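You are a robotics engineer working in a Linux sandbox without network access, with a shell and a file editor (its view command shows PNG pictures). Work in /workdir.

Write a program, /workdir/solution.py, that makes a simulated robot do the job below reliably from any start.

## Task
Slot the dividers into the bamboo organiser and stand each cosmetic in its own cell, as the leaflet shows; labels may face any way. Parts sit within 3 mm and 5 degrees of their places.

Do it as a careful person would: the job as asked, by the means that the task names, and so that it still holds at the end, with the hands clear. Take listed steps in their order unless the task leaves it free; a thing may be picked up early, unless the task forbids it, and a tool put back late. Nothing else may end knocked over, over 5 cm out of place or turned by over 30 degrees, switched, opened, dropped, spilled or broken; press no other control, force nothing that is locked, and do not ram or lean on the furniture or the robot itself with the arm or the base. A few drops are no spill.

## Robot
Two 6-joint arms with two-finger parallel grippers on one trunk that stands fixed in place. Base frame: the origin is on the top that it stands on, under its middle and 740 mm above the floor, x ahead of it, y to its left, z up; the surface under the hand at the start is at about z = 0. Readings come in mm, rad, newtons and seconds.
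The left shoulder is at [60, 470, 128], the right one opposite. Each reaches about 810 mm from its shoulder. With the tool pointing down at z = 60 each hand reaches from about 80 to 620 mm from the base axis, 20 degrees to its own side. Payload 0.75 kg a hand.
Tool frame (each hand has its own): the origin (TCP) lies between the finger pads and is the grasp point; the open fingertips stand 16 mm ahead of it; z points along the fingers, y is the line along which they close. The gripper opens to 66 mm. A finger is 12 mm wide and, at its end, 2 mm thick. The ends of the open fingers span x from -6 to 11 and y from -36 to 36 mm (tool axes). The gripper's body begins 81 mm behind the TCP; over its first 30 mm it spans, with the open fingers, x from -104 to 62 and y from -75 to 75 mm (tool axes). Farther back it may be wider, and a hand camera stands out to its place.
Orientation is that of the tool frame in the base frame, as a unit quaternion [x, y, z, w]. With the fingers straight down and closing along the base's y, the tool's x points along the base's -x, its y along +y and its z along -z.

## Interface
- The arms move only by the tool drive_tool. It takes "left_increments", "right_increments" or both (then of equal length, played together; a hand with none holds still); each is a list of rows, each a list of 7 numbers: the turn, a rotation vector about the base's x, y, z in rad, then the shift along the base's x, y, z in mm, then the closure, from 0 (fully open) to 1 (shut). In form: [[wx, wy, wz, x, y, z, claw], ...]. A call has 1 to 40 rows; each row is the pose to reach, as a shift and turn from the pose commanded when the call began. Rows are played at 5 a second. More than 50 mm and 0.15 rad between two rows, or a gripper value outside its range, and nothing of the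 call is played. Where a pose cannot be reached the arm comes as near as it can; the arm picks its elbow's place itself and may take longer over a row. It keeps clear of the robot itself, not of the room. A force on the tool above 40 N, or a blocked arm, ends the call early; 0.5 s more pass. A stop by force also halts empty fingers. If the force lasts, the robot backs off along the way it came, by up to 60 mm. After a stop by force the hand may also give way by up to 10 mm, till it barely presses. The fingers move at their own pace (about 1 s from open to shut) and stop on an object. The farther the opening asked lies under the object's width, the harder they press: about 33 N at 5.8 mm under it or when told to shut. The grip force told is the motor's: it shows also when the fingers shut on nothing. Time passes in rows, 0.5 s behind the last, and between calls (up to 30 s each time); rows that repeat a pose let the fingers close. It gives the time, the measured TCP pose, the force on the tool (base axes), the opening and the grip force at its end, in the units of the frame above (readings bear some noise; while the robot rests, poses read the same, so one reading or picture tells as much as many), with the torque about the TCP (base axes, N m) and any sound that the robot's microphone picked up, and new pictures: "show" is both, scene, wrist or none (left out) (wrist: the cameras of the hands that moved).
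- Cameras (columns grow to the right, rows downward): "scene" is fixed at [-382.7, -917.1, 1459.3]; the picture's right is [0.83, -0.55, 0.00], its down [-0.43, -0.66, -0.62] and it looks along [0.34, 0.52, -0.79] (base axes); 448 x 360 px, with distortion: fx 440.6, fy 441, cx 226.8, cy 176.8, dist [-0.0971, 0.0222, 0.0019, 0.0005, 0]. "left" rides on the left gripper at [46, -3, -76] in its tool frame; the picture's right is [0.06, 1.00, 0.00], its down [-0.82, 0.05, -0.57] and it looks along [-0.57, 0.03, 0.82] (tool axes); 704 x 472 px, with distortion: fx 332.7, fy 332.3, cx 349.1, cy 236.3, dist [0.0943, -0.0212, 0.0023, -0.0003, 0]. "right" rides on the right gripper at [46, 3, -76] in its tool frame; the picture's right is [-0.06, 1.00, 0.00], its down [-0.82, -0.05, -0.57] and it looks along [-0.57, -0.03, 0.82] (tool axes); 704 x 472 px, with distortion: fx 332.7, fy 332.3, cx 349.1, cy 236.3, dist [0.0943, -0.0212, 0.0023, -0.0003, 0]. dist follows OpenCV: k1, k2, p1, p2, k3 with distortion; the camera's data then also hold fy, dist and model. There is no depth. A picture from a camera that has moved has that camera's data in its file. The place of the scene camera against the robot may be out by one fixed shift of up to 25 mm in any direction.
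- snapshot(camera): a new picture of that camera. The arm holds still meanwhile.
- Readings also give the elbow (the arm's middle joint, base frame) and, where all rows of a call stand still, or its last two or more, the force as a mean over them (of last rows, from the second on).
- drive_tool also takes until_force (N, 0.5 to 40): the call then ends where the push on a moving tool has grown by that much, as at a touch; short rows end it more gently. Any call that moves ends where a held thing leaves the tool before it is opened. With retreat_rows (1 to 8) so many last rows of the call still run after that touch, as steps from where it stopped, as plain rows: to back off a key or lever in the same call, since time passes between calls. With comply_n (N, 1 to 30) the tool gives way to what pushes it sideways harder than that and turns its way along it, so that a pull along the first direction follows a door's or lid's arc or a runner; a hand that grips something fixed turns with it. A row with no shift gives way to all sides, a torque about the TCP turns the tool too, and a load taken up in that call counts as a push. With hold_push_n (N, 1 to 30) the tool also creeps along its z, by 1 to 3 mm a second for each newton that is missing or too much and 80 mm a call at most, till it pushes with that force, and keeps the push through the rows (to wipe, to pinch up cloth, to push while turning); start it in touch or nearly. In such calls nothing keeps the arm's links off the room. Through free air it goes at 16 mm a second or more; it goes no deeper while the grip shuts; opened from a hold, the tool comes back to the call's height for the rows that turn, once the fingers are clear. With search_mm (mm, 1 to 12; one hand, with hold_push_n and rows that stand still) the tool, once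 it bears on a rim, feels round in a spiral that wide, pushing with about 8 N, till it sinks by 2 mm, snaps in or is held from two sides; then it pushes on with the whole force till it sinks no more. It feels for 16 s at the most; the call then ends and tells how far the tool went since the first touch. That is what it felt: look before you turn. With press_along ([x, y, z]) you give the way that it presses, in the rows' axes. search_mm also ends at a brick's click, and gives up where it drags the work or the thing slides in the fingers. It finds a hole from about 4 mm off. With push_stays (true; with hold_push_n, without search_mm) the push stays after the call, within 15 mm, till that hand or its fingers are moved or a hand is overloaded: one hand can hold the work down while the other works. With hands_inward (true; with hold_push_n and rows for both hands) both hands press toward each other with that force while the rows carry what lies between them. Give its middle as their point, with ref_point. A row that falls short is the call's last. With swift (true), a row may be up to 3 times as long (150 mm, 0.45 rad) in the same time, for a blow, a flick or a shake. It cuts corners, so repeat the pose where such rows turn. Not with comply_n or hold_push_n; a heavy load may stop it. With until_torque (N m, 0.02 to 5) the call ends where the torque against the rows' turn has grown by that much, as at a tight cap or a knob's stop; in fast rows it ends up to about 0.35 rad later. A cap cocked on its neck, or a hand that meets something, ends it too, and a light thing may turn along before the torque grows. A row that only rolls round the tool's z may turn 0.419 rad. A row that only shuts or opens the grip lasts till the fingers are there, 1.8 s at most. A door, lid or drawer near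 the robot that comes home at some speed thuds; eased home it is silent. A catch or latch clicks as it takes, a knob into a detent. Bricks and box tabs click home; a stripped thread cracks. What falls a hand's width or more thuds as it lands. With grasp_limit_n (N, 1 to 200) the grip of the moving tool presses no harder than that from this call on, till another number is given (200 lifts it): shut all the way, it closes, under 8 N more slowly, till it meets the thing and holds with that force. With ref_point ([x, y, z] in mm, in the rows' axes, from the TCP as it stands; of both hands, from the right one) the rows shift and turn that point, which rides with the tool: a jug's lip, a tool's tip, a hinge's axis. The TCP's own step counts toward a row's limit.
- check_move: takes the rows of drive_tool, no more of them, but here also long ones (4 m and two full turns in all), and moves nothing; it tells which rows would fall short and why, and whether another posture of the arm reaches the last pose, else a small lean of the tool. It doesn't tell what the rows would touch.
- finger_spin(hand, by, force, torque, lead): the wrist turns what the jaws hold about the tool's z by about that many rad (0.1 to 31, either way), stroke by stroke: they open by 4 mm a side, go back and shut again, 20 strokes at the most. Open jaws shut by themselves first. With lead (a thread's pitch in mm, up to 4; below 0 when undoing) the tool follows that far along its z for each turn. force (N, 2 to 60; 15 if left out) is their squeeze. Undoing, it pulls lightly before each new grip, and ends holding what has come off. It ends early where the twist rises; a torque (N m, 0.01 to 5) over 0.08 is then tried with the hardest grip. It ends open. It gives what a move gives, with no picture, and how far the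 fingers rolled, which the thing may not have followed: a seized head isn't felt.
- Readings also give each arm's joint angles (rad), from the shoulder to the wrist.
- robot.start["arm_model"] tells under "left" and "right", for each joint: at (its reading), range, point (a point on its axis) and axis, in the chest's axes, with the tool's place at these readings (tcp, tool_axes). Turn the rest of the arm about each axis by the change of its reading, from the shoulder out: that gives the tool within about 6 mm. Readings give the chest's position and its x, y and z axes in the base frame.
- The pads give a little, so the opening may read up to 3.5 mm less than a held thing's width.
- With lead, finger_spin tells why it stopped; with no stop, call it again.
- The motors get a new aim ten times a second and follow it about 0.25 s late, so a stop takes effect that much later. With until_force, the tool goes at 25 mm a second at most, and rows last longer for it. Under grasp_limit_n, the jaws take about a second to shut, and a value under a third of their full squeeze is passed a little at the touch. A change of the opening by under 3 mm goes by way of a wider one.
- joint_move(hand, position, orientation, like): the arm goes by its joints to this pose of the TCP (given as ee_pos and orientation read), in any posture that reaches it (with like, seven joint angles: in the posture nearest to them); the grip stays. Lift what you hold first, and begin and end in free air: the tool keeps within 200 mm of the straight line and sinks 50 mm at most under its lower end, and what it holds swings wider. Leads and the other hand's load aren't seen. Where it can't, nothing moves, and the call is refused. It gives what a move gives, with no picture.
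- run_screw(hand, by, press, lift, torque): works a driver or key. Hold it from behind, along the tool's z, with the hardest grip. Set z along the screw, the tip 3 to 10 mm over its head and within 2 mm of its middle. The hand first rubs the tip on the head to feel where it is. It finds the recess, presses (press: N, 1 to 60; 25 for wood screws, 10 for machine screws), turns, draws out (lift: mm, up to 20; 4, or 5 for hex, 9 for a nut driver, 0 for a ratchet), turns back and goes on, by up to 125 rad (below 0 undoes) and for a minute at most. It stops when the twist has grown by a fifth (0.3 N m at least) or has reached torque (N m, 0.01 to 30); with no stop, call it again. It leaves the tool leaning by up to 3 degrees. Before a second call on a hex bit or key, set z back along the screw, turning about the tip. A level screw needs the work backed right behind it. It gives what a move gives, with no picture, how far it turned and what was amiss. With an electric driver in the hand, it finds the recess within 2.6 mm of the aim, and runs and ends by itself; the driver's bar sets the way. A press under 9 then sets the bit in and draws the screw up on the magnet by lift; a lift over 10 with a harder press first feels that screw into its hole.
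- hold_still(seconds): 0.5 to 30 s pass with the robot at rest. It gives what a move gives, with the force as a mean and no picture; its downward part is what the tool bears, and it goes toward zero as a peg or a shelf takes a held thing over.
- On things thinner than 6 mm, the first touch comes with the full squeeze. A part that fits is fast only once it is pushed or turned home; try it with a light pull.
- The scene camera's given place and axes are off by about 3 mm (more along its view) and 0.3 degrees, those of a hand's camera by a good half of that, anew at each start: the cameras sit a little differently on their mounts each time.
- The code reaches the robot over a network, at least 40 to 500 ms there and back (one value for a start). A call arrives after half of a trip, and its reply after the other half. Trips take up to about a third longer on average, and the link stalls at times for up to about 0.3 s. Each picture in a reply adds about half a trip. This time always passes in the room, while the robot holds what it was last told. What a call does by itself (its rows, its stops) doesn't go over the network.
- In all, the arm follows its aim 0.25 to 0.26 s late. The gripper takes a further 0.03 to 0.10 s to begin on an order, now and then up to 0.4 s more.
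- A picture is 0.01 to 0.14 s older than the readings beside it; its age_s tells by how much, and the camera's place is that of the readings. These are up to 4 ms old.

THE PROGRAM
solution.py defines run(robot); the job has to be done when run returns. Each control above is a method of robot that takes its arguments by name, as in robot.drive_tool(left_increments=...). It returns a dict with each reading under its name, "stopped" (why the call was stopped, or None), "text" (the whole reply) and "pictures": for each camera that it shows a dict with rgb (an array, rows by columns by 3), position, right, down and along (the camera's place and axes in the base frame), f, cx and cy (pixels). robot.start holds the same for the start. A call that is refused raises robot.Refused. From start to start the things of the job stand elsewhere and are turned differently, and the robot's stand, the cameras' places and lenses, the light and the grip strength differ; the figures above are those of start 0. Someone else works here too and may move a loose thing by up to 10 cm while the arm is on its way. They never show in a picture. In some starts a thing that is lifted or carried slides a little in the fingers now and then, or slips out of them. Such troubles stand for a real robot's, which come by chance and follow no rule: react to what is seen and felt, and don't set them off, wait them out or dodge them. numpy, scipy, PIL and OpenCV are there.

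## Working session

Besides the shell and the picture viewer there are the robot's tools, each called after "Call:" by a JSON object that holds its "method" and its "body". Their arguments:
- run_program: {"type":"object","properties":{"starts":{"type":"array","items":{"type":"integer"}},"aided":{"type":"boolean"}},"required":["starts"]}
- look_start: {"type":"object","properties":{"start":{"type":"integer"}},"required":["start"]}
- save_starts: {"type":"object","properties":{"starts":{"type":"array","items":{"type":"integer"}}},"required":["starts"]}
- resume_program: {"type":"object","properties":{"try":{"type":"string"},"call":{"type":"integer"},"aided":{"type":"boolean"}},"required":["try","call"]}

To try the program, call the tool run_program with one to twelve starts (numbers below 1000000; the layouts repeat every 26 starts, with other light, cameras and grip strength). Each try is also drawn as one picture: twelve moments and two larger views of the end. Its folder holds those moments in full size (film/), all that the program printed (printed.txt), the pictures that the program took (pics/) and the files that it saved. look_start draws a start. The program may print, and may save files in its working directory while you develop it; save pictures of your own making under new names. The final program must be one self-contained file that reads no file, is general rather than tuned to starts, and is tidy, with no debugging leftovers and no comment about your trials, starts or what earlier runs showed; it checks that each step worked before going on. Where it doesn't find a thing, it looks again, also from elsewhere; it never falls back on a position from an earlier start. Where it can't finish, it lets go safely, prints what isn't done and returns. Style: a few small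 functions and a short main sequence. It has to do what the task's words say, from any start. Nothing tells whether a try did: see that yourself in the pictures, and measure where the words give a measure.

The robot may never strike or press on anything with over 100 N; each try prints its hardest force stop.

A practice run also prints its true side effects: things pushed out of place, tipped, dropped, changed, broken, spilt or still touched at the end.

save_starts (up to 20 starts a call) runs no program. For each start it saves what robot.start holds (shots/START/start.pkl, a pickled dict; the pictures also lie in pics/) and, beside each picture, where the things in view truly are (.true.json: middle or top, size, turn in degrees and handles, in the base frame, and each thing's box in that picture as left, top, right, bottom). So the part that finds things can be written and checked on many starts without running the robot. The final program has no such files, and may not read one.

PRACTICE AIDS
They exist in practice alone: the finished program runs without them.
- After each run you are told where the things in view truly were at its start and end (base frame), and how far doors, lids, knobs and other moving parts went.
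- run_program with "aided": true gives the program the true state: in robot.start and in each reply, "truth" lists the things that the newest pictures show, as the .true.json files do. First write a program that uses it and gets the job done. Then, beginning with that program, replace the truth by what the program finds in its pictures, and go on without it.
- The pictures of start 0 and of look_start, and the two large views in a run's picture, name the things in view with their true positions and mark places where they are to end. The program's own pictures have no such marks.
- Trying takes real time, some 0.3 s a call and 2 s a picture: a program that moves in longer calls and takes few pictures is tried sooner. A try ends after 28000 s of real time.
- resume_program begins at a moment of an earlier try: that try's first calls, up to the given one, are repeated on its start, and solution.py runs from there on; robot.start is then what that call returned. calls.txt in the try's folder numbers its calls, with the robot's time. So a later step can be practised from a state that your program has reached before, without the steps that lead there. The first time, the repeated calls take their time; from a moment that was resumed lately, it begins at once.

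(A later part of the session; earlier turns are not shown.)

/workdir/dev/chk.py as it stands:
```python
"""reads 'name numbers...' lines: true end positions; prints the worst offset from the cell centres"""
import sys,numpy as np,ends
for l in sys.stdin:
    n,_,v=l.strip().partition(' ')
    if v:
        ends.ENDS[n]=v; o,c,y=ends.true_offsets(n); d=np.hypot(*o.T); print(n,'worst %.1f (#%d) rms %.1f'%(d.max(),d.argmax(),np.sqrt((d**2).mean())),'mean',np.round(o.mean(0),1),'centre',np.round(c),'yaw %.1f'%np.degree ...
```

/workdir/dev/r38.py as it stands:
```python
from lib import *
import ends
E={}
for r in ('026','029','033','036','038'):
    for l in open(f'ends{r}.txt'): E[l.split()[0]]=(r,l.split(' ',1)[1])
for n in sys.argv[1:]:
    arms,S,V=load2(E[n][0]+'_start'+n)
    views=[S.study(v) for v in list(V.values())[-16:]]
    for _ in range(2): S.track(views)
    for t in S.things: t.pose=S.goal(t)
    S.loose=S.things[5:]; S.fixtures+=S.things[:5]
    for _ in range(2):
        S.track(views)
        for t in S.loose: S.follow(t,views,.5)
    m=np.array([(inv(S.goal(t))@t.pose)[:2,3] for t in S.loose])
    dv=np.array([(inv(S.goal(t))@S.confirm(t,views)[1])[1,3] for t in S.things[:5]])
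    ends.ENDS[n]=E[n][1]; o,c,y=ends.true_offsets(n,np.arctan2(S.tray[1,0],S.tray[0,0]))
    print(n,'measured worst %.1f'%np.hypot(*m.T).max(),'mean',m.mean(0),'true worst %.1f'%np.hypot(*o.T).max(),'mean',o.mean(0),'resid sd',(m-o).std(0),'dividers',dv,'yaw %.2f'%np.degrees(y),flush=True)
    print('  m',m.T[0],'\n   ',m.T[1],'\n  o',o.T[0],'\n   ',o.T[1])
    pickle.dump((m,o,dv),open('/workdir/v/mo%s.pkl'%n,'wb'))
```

View /workdir/v/sheet_259.png

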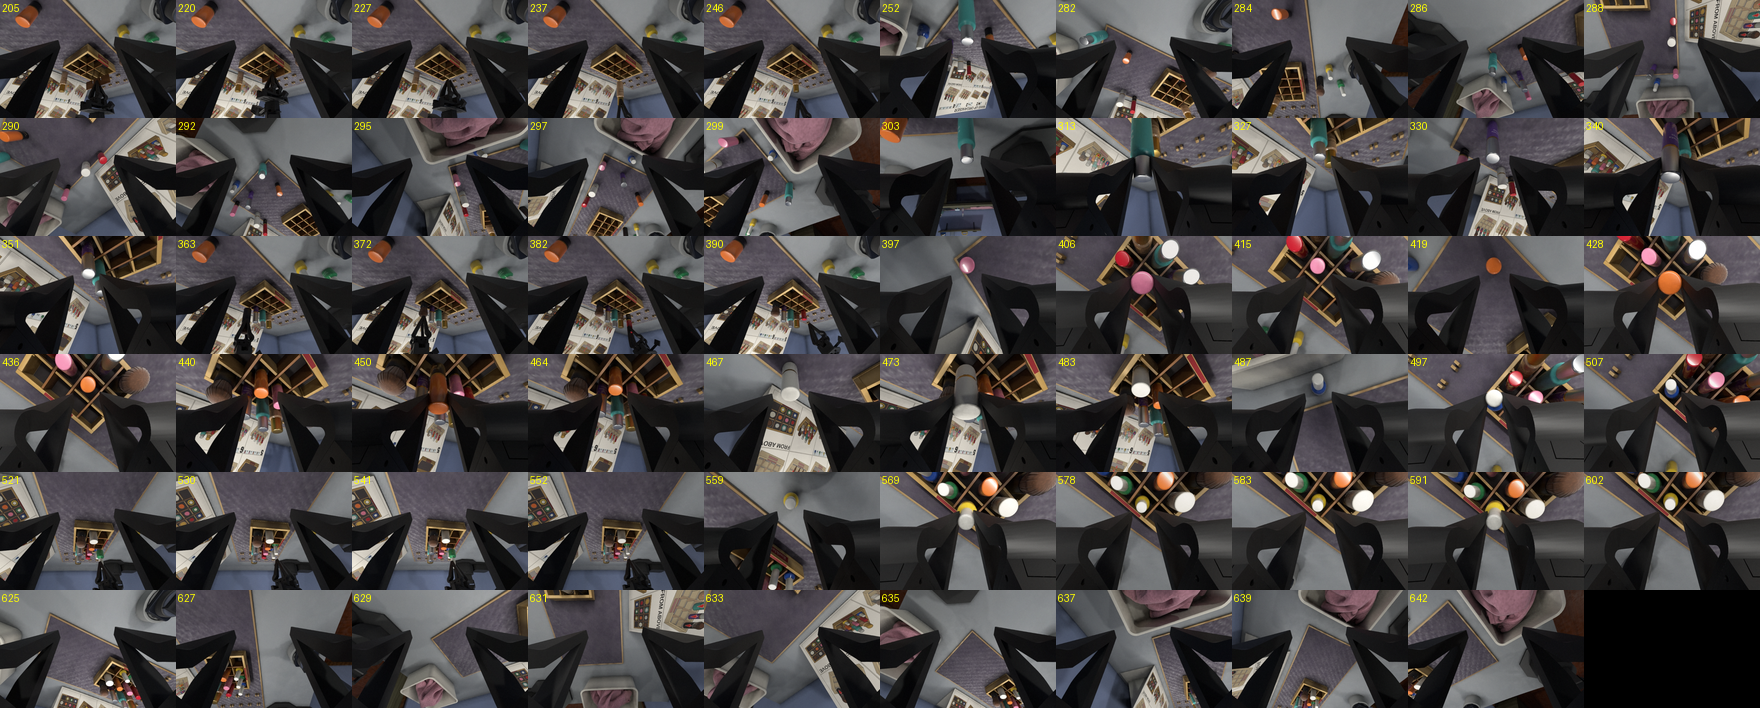

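Call:
{"method": "save_starts", "body": {"starts": [257,258,259,260,261,262,263,264,265,266,267,268,269,270]}}

```text
shots/257: start.pkl, pics/000_scene.true.json, pics/000_right.true.json, pics/000_left.true.json
shots/258: start.pkl, pics/000_scene.true.json, pics/000_right.true.json, pics/000_left.true.json
shots/259: start.pkl, pics/000_scene.true.json, pics/000_right.true.json, pics/000_left.true.json
shots/260: start.pkl, pics/000_scene.true.json, pics/000_right.true.json, pics/000_left.true.json
shots/261: start.pkl, pics/000_scene.true.json, pics/000_right.true.json, pics/000_left.true.json
shots/262: start.pkl, pics/000_scene.true.json, pics/000_right.true.json, pics/000_left.true.json
shots/263: start.pkl, pics/000_scene.true.json, pics/000_right.true.json, pics/000_left.true.json
shots/264: start.pkl, pics/000_scene.true.json, pics/000_right.true.json, pics/000_left.true.json
shots/265: start.pkl, pics/000_scene.true.json, pics/000_right.true.json, pics/000_left.true.json
shots/266: start.pkl, pics/000_scene.true.json, pics/000_right.true.json, pics/000_left.true.json
shots/267: start.pkl, pics/000_scene.true.json, pics/000_right.true.json, pics/000_left.true.json
shots/268: start.pkl, pics/000_scene.true.json, pics/000_right.true.json, pics/000_left.true.json
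shots/269: start.pkl, pics/000_scene.true.json, pics/000_right.true.json, pics/000_left.true.json
shots/270: start.pkl, pics/000_scene.true.json, pics/000_right.true.json, pics/000_left.true.json
```

```bash
cd /workdir/dev; export OMP_NUM_THREADS=1 OPENBLAS_NUM_THREADS=1; sed -i "s/'038')/'038','040')/" r38.py; (nohup python r38.py 260 257 258 259 261 262 263 > /workdir/v/r38_040.txt 2>&1 &)
```

```text
(no output)
```

Call:
{"method": "run_program", "body": {"starts": [264,265,266,267,268,269,270]}}

```text
start 264: the program ran to its end; ended at 1244 s after 544 calls; force stops 0; side effects: none; picture: runs/042_start264/film.png
truly, at the start (base frame, mm): long divider middle [203.0, 313.0, 26.0], turned -90.0 degrees; long divider middle [257.0, 313.0, 26.0], turned -90.0 degrees; short divider middle [311.0, 313.0, 26.0], turned -90.0 degrees; short divider middle [365.0, 313.0, 26.0], turned -90.0 degrees; short divider middle [419.0, 313.0, 26.0], turned -90.0 degrees; primer bottle middle [291.0, -259.0, 58.0], turned 120.0 degrees; face mist middle [569.0, -212.0, 54.0], turned -124.0 degrees; lip gloss middle [347.0, -247.0, 57.0], turned -90.0 degrees; kabuki brush middle [428.0, -111.0, 54.0], turned 45.0 degrees; red lipstick middle [161.0, -335.0, 38.0], turned 114.0 degrees; pink lipstick middle [178.0, -21.0, 46.0], turned 68.0 degrees; orange lipstick middle [398.0, -182.0, 46.0], turned -155.0 degrees; blush stick middle [419.0, -287.0, 43.0], turned 96.0 degrees; blue nail varnish middle [353.0, -151.0, 45.0], turned -16.0 degrees; green nail varnish middle [93.0, -263.0, 14.0], turned 93.0 degrees; yellow nail varnish middle [298.0, -55.0, 45.0], turned -82.0 degrees
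truly, at the end (base frame, mm): long divider middle [273.0, 73.0, 34.0], turned 88.0 degrees; long divider middle [317.0, 71.0, 34.0], turned -92.0 degrees; short divider middle [297.0, 116.0, 34.0], turned 178.0 degrees; short divider middle [293.0, 28.0, 34.0], turned 178.0 degrees; short divider middle [295.0, 71.0, 34.0], turned -2.0 degrees; primer bottle middle [341.0, 136.0, 66.0], turned 163.0 degrees; face mist middle [340.0, 92.0, 70.0], turned -111.0 degrees; lip gloss middle [339.0, 48.0, 65.0], turned -91.0 degrees; kabuki brush middle [336.0, 4.0, 62.0], turned -90.0 degrees; red lipstick middle [298.0, 138.0, 54.0], turned -22.0 degrees; pink lipstick middle [296.0, 94.0, 54.0], turned 84.0 degrees; orange lipstick middle [294.0, 50.0, 54.0], turned 173.0 degrees; blush stick middle [294.0, 7.0, 51.0], turned -100.0 degrees; blue nail varnish middle [253.0, 138.0, 53.0], turned 14.0 degrees; green nail varnish middle [251.0, 94.0, 53.0], turned -57.0 degrees; yellow nail varnish middle [249.0, 50.0, 53.0], turned -70.0 degrees
Done.

start 265: the program ran to its end; ended at 1175 s after 504 calls; force stops 0; side effects: none; picture: runs/042_start265/film.png
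truly, at the start (base frame, mm): long divider middle [203.0, 213.0, 26.0], turned -90.0 degrees; long divider middle [257.0, 213.0, 26.0], turned -90.0 degrees; short divider middle [311.0, 213.0, 26.0], turned -90.0 degrees; short divider middle [365.0, 213.0, 26.0], turned -90.0 degrees; short divider middle [419.0, 213.0, 26.0], turned -90.0 degrees; primer bottle middle [442.0, -336.0, 58.0], turned -132.0 degrees; face mist middle [405.0, -158.0, 62.0], turned -117.0 degrees; lip gloss middle [347.0, -347.0, 57.0], turned -90.0 degrees; kabuki brush middle [116.0, 12.0, 46.0], turned 14.0 degrees; red lipstick middle [285.0, -349.0, 46.0], turned 45.0 degrees; pink lipstick middle [231.0, -452.0, 38.0], turned 140.0 degrees; orange lipstick middle [177.0, -412.0, 38.0], turned 174.0 degrees; blush stick middle [224.0, -245.0, 43.0], turned 121.0 degrees; blue nail varnish middle [288.0, -421.0, 37.0], turned 76.0 degrees; green nail varnish middle [292.0, -180.0, 45.0], turned 2.0 degrees; yellow nail varnish middle [406.0, -74.0, 45.0], turned -173.0 degrees
truly, at the end (base frame, mm): long divider middle [272.0, -29.0, 34.0], turned -90.0 degrees; long divider middle [316.0, -29.0, 34.0], turned -90.0 degrees; short divider middle [293.0, -73.0, 34.0], turned 180.0 degrees; short divider middle [294.0, 14.0, 34.0], turned 180.0 degrees; short divider middle [294.0, -29.0, 34.0], turned 0.0 degrees; primer bottle middle [338.0, 37.0, 66.0], turned -113.0 degrees; face mist middle [338.0, -7.0, 70.0], turned -95.0 degrees; lip gloss middle [337.0, -51.0, 65.0], turned -45.0 degrees; kabuki brush middle [338.0, -94.0, 62.0], turned 120.0 degrees; red lipstick middle [294.0, 37.0, 54.0], turned -180.0 degrees; pink lipstick middle [294.0, -6.0, 54.0], turned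 156.0 degrees; orange lipstick middle [294.0, -51.0, 54.0], turned 10.0 degrees; blush stick middle [293.0, -94.0, 51.0], turned -70.0 degrees; blue nail varnish middle [250.0, 38.0, 53.0], turned 17.0 degrees; green nail varnish middle [250.0, -6.0, 53.0], turned -177.0 degrees; yellow nail varnish middle [250.0, -51.0, 53.0], turned 126.0 degrees
Done.

start 266: the program ran to its end; ended at 1278 s after 510 calls; force stops 0; side effects: none; picture: runs/042_start266/film.png
truly, at the start (base frame, mm): long divider middle [203.0, 313.0, 26.0], turned -90.0 degrees; long divider middle [257.0, 313.0, 26.0], turned -90.0 degrees; short divider middle [311.0, 313.0, 26.0], turned -90.0 degrees; short divider middle [365.0, 313.0, 26.0], turned -90.0 degrees; short divider middle [419.0, 313.0, 26.0], turned -90.0 degrees; primer bottle middle [407.0, 94.0, 58.0], turned -2.0 degrees; face mist middle [454.0, -173.0, 62.0], turned -127.0 degrees; lip gloss middle [347.0, -247.0, 57.0], turned -90.0 degrees; kabuki brush middle [100.0, -66.0, 46.0], turned 144.0 degrees; red lipstick middle [486.0, 103.0, 36.0], turned 23.0 degrees; pink lipstick middle [125.0, 38.0, 38.0], turned -81.0 degrees; orange lipstick middle [248.0, -92.0, 46.0], turned -79.0 degrees; blush stick middle [439.0, 5.0, 43.0], turned -111.0 degrees; blue nail varnish middle [375.0, -63.0, 45.0], turned -61.0 degrees; green nail varnish middle [387.0, -313.0, 37.0], turned -8.0 degrees; yellow nail varnish middle [114.0, -315.0, 37.0], turned 120.0 degrees
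truly, at the end (base frame, mm): long divider middle [275.0, 72.0, 34.0], turned -91.0 degrees; long divider middle [319.0, 71.0, 34.0], turned 89.0 degrees; short divider middle [298.0, 115.0, 34.0], turned -1.0 degrees; short divider middle [296.0, 27.0, 34.0], turned -2.0 degrees; short divider middle [297.0, 71.0, 34.0], turned -1.0 degrees; primer bottle middle [342.0, 136.0, 66.0], turned -3.0 degrees; face mist middle [342.0, 92.0, 70.0], turned -113.0 degrees; lip gloss middle [340.0, 48.0, 65.0], turned -77.0 degrees; kabuki brush middle [338.0, 4.0, 62.0], turned 53.0 degrees; red lipstick middle [297.0, 136.0, 54.0], turned -2.0 degrees; pink lipstick middle [296.0, 93.0, 54.0], turned 143.0 degrees; orange lipstick middle [295.0, 50.0, 54.0], turned -79.0 degrees; blush stick middle [295.0, 5.0, 51.0], turned -158.0 degrees; blue nail varnish middle [254.0, 138.0, 53.0], turned -2.0 degrees; green nail varnish middle [253.0, 95.0, 53.0], turned 172.0 degrees; yellow nail varnish middle [251.0, 50.0, 53.0], turned -58.0 degrees
Done.

start 267: the program ran to its end; ended at 1313 s after 542 calls; force stops 0; side effects: none; picture: runs/042_start267/film.png
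truly, at the start (base frame, mm): long divider middle [203.0, 313.0, 26.0], turned -90.0 degrees; long divider middle [257.0, 313.0, 26.0], turned -90.0 degrees; short divider middle [311.0, 313.0, 26.0], turned -90.0 degrees; short divider middle [365.0, 313.0, 26.0], turned -90.0 degrees; short divider middle [419.0, 313.0, 26.0], turned -90.0 degrees; primer bottle middle [203.0, -242.0, 58.0], turned -166.0 degrees; face mist middle [446.0, 48.0, 62.0], turned 73.0 degrees; lip gloss middle [347.0, -247.0, 57.0], turned -90.0 degrees; kabuki brush middle [178.0, 122.0, 54.0], turned 111.0 degrees; red lipstick middle [455.0, -4.0, 46.0], turned 53.0 degrees; pink lipstick middle [327.0, -190.0, 46.0], turned 25.0 degrees; orange lipstick middle [225.0, -106.0, 46.0], turned -34.0 degrees; blush stick middle [334.0, -332.0, 35.0], turned 82.0 degrees; blue nail varnish middle [303.0, -69.0, 45.0], turned -77.0 degrees; green nail varnish middle [67.0, -133.0, 37.0], turned 108.0 degrees; yellow nail varnish middle [392.0, -265.0, 45.0], turned 124.0 degrees
truly, at the end (base frame, mm): long divider middle [277.0, 72.0, 34.0], turned -91.0 degrees; long divider middle [322.0, 71.0, 34.0], turned -91.0 degrees; short divider middle [301.0, 115.0, 34.0], turned 179.0 degrees; short divider middle [300.0, 71.0, 34.0], turned 179.0 degrees; short divider middle [299.0, 27.0, 34.0], turned 179.0 degrees; primer bottle middle [345.0, 136.0, 66.0], turned -135.0 degrees; face mist middle [345.0, 91.0, 70.0], turned 42.0 degrees; lip gloss middle [343.0, 48.0, 65.0], turned -76.0 degrees; kabuki brush middle [342.0, 4.0, 62.0], turned -86.0 degrees; red lipstick middle [300.0, 137.0, 54.0], turned 67.0 degrees; pink lipstick middle [299.0, 91.0, 54.0], turned -165.0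 degrees; orange lipstick middle [298.0, 48.0, 54.0], turned -36.0 degrees; blush stick middle [298.0, 5.0, 51.0], turned -144.0 degrees; blue nail varnish middle [257.0, 139.0, 53.0], turned -47.0 degrees; green nail varnish middle [256.0, 94.0, 53.0], turned 107.0 degrees; yellow nail varnish middle [255.0, 49.0, 53.0], turned -56.0 degrees
Done.

start 268: the program ran to its end; ended at 1202 s after 523 calls; force stops 0; side effects: none; picture: runs/042_start268/film.png
truly, at the start (base frame, mm): long divider middle [203.0, 213.0, 26.0], turned -90.0 degrees; long divider middle [257.0, 213.0, 26.0], turned -90.0 degrees; short divider middle [311.0, 213.0, 26.0], turned -90.0 degrees; short divider middle [365.0, 213.0, 26.0], turned -90.0 degrees; short divider middle [419.0, 213.0, 26.0], turned -90.0 degrees; primer bottle middle [335.0, -394.0, 58.0], turned -162.0 degrees; face mist middle [433.0, 95.0, 62.0], turned 92.0 degrees; lip gloss middle [347.0, -347.0, 57.0], turned -90.0 degrees; kabuki brush middle [151.0, -369.0, 46.0], turned -50.0 degrees; red lipstick middle [243.0, -153.0, 46.0], turned 9.0 degrees; pink lipstick middle [350.0, -177.0, 46.0], turned 179.0 degrees; orange lipstick middle [146.0, -179.0, 38.0], turned 92.0 degrees; blush stick middle [406.0, -53.0, 43.0], turned -176.0 degrees; blue nail varnish middle [405.0, -318.0, 45.0], turned -94.0 degrees; green nail varnish middle [87.0, -28.0, 37.0], turned 75.0 degrees; yellow nail varnish middle [124.0, -108.0, 37.0], turned -128.0 degrees
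truly, at the end (base frame, mm): long divider middle [316.0, -28.0, 34.0], turned 90.0 degrees; long divider middle [272.0, -28.0, 34.0], turned -90.0 degrees; short divider middle [294.0, -28.0, 34.0], turned 0.0 degrees; short divider middle [294.0, 16.0, 34.0], turned 0.0 degrees; short divider middle [293.0, -73.0, 34.0], turned 0.0 degrees; primer bottle middle [338.0, 37.0, 66.0], turned -148.0 degrees; face mist middle [336.0, -7.0, 70.0], turned 62.0 degrees; lip gloss middle [338.0, -50.0, 65.0], turned 135.0 degrees; kabuki brush middle [337.0, -94.0, 62.0], turned -141.0 degrees; red lipstick middle [293.0, 38.0, 54.0], turned 143.0 degrees; pink lipstick middle [293.0, -5.0, 54.0], turned 15.0 degrees; orange lipstick middle [293.0, -49.0, 54.0], turned 92.0 degrees; blush stick middle [293.0, -94.0, 51.0], turned 93.0 degrees; blue nail varnish middle [250.0, 38.0, 53.0], turned 71.0 degrees; green nail varnish middle [249.0, -5.0, 53.0], turned -59.0 degrees; yellow nail varnish middle [250.0, -50.0, 53.0], turned -128.0 degrees
Done.

start 269: the program ran to its end; ended at 1241 s after 607 calls; force stops 0; side effects: none; picture: runs/042_start269/film.png
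truly, at the start (base frame, mm): long divider middle [253.0, 263.0, 26.0], turned -90.0 degrees; long divider middle [307.0, 263.0, 26.0], turned -90.0 degrees; short divider middle [361.0, 263.0, 26.0], turned -90.0 degrees; short divider middle [415.0, 263.0, 26.0], turned -90.0 degrees; short divider middle [469.0, 263.0, 26.0], turned -90.0 degrees; primer bottle middle [454.0, 65.0, 58.0], turned 174.0 degrees; face mist middle [482.0, -126.0, 62.0], turned 132.0 degrees; lip gloss middle [397.0, -297.0, 57.0], turned -90.0 degrees; kabuki brush middle [234.0, -402.0, 46.0], turned -109.0 degrees; red lipstick middle [245.0, 8.0, 46.0], turned 96.0 degrees; pink lipstick middle [149.0, -119.0, 38.0], turned 123.0 degrees; orange lipstick middle [364.0, -361.0, 38.0], turned -99.0 degrees; blush stick middle [420.0, -362.0, 35.0], turned 127.0 degrees; blue nail varnish middle [82.0, -74.0, 37.0], turned -159.0 degrees; green nail varnish middle [158.0, 95.0, 37.0], turned -79.0 degrees; yellow nail varnish middle [174.0, -33.0, 37.0], turned 55.0 degrees
truly, at the end (base frame, mm): long divider middle [363.0, 21.0, 34.0], turned 90.0 degrees; long divider middle [319.0, 21.0, 34.0], turned -90.0 degrees; short divider middle [341.0, 64.0, 34.0], turned 180.0 degrees; short divider middle [341.0, 21.0, 34.0], turned 0.0 degrees; short divider middle [341.0, -23.0, 34.0], turned -1.0 degrees; primer bottle middle [385.0, 88.0, 66.0], turned 174.0 degrees; face mist middle [386.0, 44.0, 70.0], turned 146.0 degrees; lip gloss middle [385.0, 1.0, 65.0], turned -75.0 degrees; kabuki brush middle [385.0, -44.0, 62.0], turned -79.0 degrees; red lipstick middle [340.0, 88.0, 54.0], turned 111.0 degrees; pink lipstick middle [342.0, 44.0, 54.0], turned 123.0 degrees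; orange lipstick middle [343.0, -1.0, 54.0], turned 4.0 degrees; blush stick middle [341.0, -44.0, 51.0], turned -69.0 degrees; blue nail varnish middle [298.0, 89.0, 53.0], turned -9.0 degrees; green nail varnish middle [297.0, 43.0, 53.0], turned -140.0 degrees; yellow nail varnish middle [297.0, 0.0, 53.0], turned 54.0 degrees
Done.

start 270: the program ran to its end; ended at 1169 s after 517 calls; force stops 0; side effects: none; picture: runs/042_start270/film.png
truly, at the start (base frame, mm): long divider middle [203.0, 313.0, 26.0], turned -90.0 degrees; long divider middle [257.0, 313.0, 26.0], turned -90.0 degrees; short divider middle [311.0, 313.0, 26.0], turned -90.0 degrees; short divider middle [365.0, 313.0, 26.0], turned -90.0 degrees; short divider middle [419.0, 313.0, 26.0], turned -90.0 degrees; primer bottle middle [502.0, -192.0, 50.0], turned -99.0 degrees; face mist middle [344.0, 196.0, 62.0], turned 47.0 degrees; lip gloss middle [347.0, -247.0, 57.0], turned -90.0 degrees; kabuki brush middle [180.0, -260.0, 54.0], turned 42.0 degrees; red lipstick middle [223.0, -358.0, 38.0], turned 54.0 degrees; pink lipstick middle [412.0, -77.0, 46.0], turned -169.0 degrees; orange lipstick middle [87.0, 140.0, 38.0], turned -109.0 degrees; blush stick middle [430.0, 30.0, 43.0], turned -127.0 degrees; blue nail varnish middle [305.0, -330.0, 37.0], turned 8.0 degrees; green nail varnish middle [95.0, -100.0, 14.0], turned -91.0 degrees; yellow nail varnish middle [215.0, -157.0, 45.0], turned -145.0 degrees
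truly, at the end (base frame, mm): long divider middle [319.0, 72.0, 34.0], turned -91.0 degrees; long divider middle [275.0, 73.0, 34.0], turned -91.0 degrees; short divider middle [298.0, 117.0, 34.0], turned -1.0 degrees; short divider middle [297.0, 28.0, 34.0], turned -1.0 degrees; short divider middle [297.0, 72.0, 34.0], turned -1.0 degrees; primer bottle middle [342.0, 137.0, 66.0], turned -116.0 degrees; face mist middle [341.0, 92.0, 70.0], turned 32.0 degrees; lip gloss middle [341.0, 50.0, 65.0], turned -76.0 degrees; kabuki brush middle [340.0, 6.0, 62.0], turned 70.0 degrees; red lipstick middle [298.0, 138.0, 54.0], turned 159.0 degrees; pink lipstick middle [297.0, 94.0, 54.0], turned -156.0 degrees; orange lipstick middle [297.0, 50.0, 54.0], turned -20.0 degrees; blush stick middle [295.0, 6.0, 51.0], turned 171.0 degrees; blue nail varnish middle [254.0, 139.0, 53.0], turned 158.0 degrees; green nail varnish middle [253.0, 95.0, 53.0], turned 160.0 degrees; yellow nail varnish middle [253.0, 51.0, 53.0], turned 34.0 degrees
Done.
```

```bash
cd /workdir/dev; export OMP_NUM_THREADS=1 OPENBLAS_NUM_THREADS=1; cat > ends042.txt <<E
264 273 73 317 71 297 116 293 28 295 71 341 136 340 92 339 48 336 4 298 138 296 94 294 50 294 7 253 138 251 94 249 50
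265 272 -29 316 -29 293 -73 294 14 294 -29 338 37 338 -7 337 -51 338 -94 294 37 294 -6 294 -51 293 -94 250 38 250 -6 250 -51
266 275 72 319 71 298 115 296 27 297 71 342 136 342 92 340 48 338 4 297 136 296 93 295 50 295 5 254 138 253 95 251 50
267 277 72 322 71 301 115 300 71 299 27 345 136 345 91 343 48 342 4 300 137 299 91 298 48 298 5 257 139 256 94 255 49
268 316 -28 272 -28 294 -28 294 16 293 -73 338 37 336 -7 338 -50 337 -94 293 38 293 -5 293 -49 293 -94 250 38 249 -5 250 -50
269 363 21 319 21 341 64 341 21 341 -23 385 88 386 44 385 1 385 -44 340 88 342 44 343 -1 341 -44 298 89 297 43 297 0
270 319 72 275 73 298 117 297 28 297 72 342 137 341 92 341 50 340 6 298 138 297 94 297 50 295 6 254 139 253 95 253 51
E
python chk.py < ends042.txt; grep measured ../v/r38_040.txt; sed -i "s/'040')/'040','042')/" r38.py; nproc; (python r38.py 264 265 266 267 > ../v/r38_042a.txt 2>&1 & python r38.py 268 269 270 > ../v/r38_042b.txt 2>&1; wait); grep -h measured ../v/r38_042?.txt; cmp ../solution.py solution_036.py && cmp ../solution.py ../runs/042_start270/solution.py && echo same
```

```text
264 worst 2.3 (#7) rms 1.4 mean [-0.1 -0.3] centre [295.  72.] yaw -2.6
265 worst 1.8 (#3) rms 0.9 mean [-0.   0.7] centre [294. -29.] yaw -0.5
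266 worst 1.9 (#4) rms 1.2 mean [-0.9 -0.1] centre [297.  71.] yaw -1.3
267 worst 2.6 (#5) rms 1.2 mean [-0.5 -0.6] centre [300.  71.] yaw -1.3
268 worst 2.0 (#1) rms 1.1 mean [-0.6  0.3] centre [294. -28.] yaw -0.5
269 worst 2.4 (#8) rms 1.6 mean [0.4 1.2] centre [341.  21.] yaw 0.0
270 worst 1.9 (#1) rms 0.8 mean [-0.3 -0.3] centre [297.  72.] yaw -0.8
260 measured worst 1.6 mean [-0.33  0.3 ] true worst 3.0 mean [-0.75  0.86] resid sd [0.36 0.37] dividers [-0.16 -0.06 -0.35 -1.04 -1.18] yaw -1.08
257 measured worst 1.5 mean [-0.06  0.37] true worst 2.5 mean [-0.15  1.34] resid sd [0.59 0.37] dividers [-0.12 -0.2  -1.12 -1.14 -1.17] yaw 0.83
258 measured worst 1.7 mean [0.17 0.29] true worst 1.7 mean [0.41 0.13] resid sd [0.38 0.37] dividers [ 0.19  0.15  0.39  0.5  -0.1 ] yaw -0.55
259 measured worst 1.4 mean [0.15 0.23] true worst 1.8 mean [0.09 0.46] resid sd [0.27 0.35] dividers [-0.12 -0.12 -0.44 -0.73 -1.09] yaw -1.64
261 measured worst 1.6 mean [0.34 0.42] true worst 1.7 mean [0.24 0.39] resid sd [0.22 0.42] dividers [-0.02  0.17 -0.12  0.   -0.6 ] yaw -0.41
262 measured worst 1.7 mean [0.25 0.08] true worst 1.5 mean [0.06 0.49] resid sd [0.51 0.41] dividers [ 0.06  0.05 -0.04  0.2  -0.91] yaw -0.45
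263 measured worst 1.3 mean [ 0.42 -0.13] true worst 2.3 mean [ 0.68 -0.86] resid sd [0.34 0.35] dividers [0.19 0.35 0.21 0.84 0.7 ] yaw -0.58
1
264 measured worst 1.7 mean [0.26 0.27] true worst 1.7 mean [ 0.05 -0.34] resid sd [0.45 0.23] dividers [-0.27  0.03  0.83  1.15  0.82] yaw -1.30
265 measured worst 0.9 mean [-0.05  0.15] true worst 1.6 mean [0.04 0.64] resid sd [0.4  0.35] dividers [-0.1   0.24 -0.34 -0.54 -0.95] yaw 0.18
266 measured worst 1.5 mean [-0.38  0.06] true worst 2.2 mean [-0.81 -0.16] resid sd [0.38 0.28] dividers [-0.11 -0.23  0.64  1.17  0.59] yaw -0.78
267 measured worst 1.5 mean [-0.2   0.27] true worst 2.4 mean [-0.41 -0.61] resid sd [0.48 0.44] dividers [-0.03  0.08  0.74  1.16  0.78] yaw -0.73
268 measured worst 1.3 mean [-0.08  0.37] true worst 2.0 mean [-0.54  0.3 ] resid sd [0.36 0.33] dividers [-0.15 -0.22 -0.07  0.07 -0.19] yaw -0.10
269 measured worst 1.6 mean [0.13 0.55] true worst 2.7 mean [0.28 1.25] resid sd [0.49 0.48] dividers [ 0.03  0.1  -0.18  0.01 -1.15] yaw -0.66
270 measured worst 0.9 mean [-0.16 -0.1 ] true worst 1.7 mean [-0.31 -0.33] resid sd [0.32 0.38] dividers [-0.1  -0.16  0.24  0.54  0.51] yaw -1.12
same
```

View /workdir/runs/042_start270/film.png

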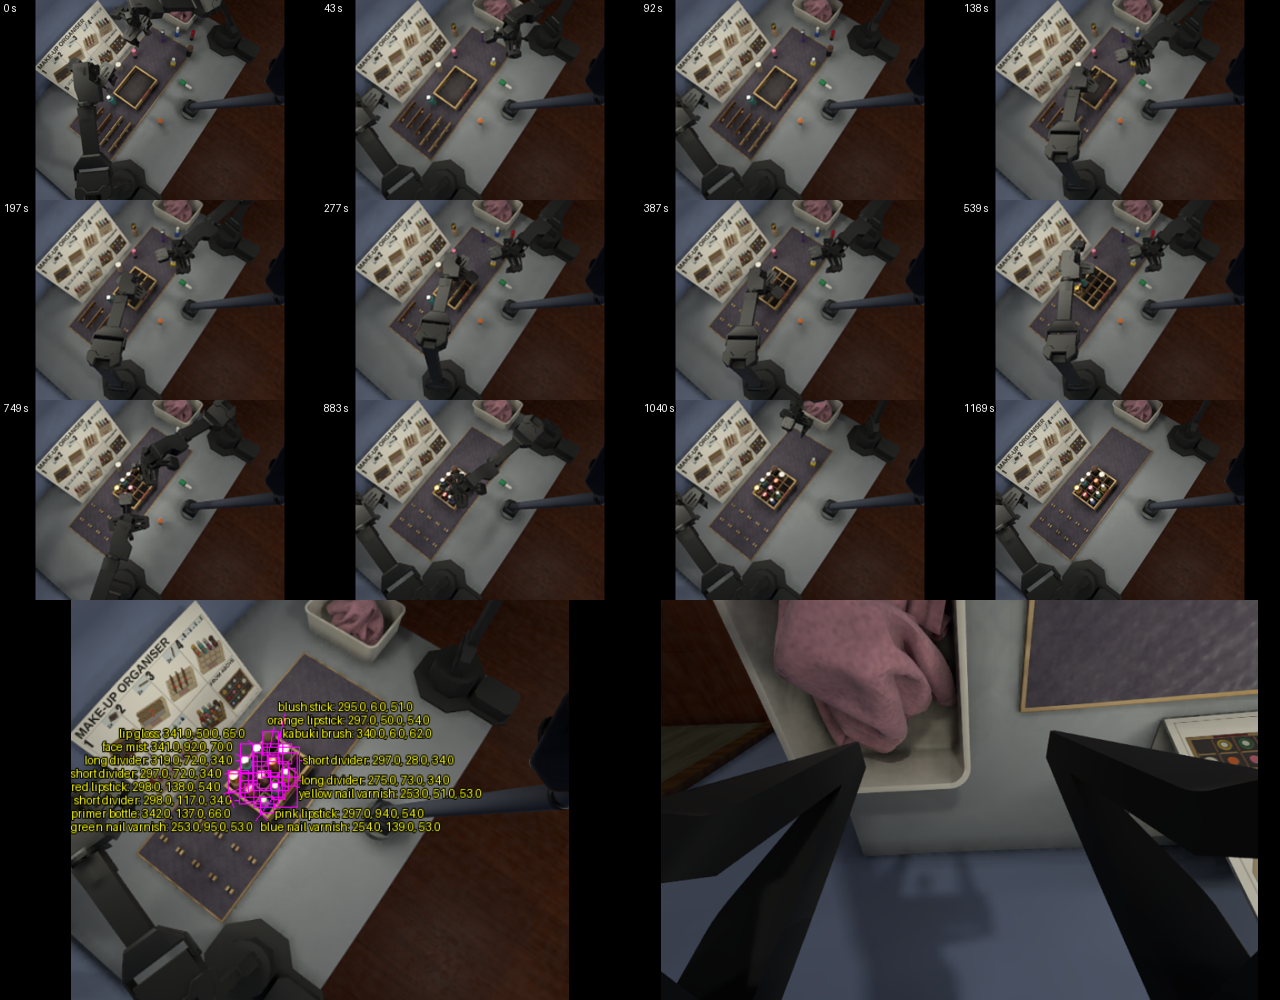

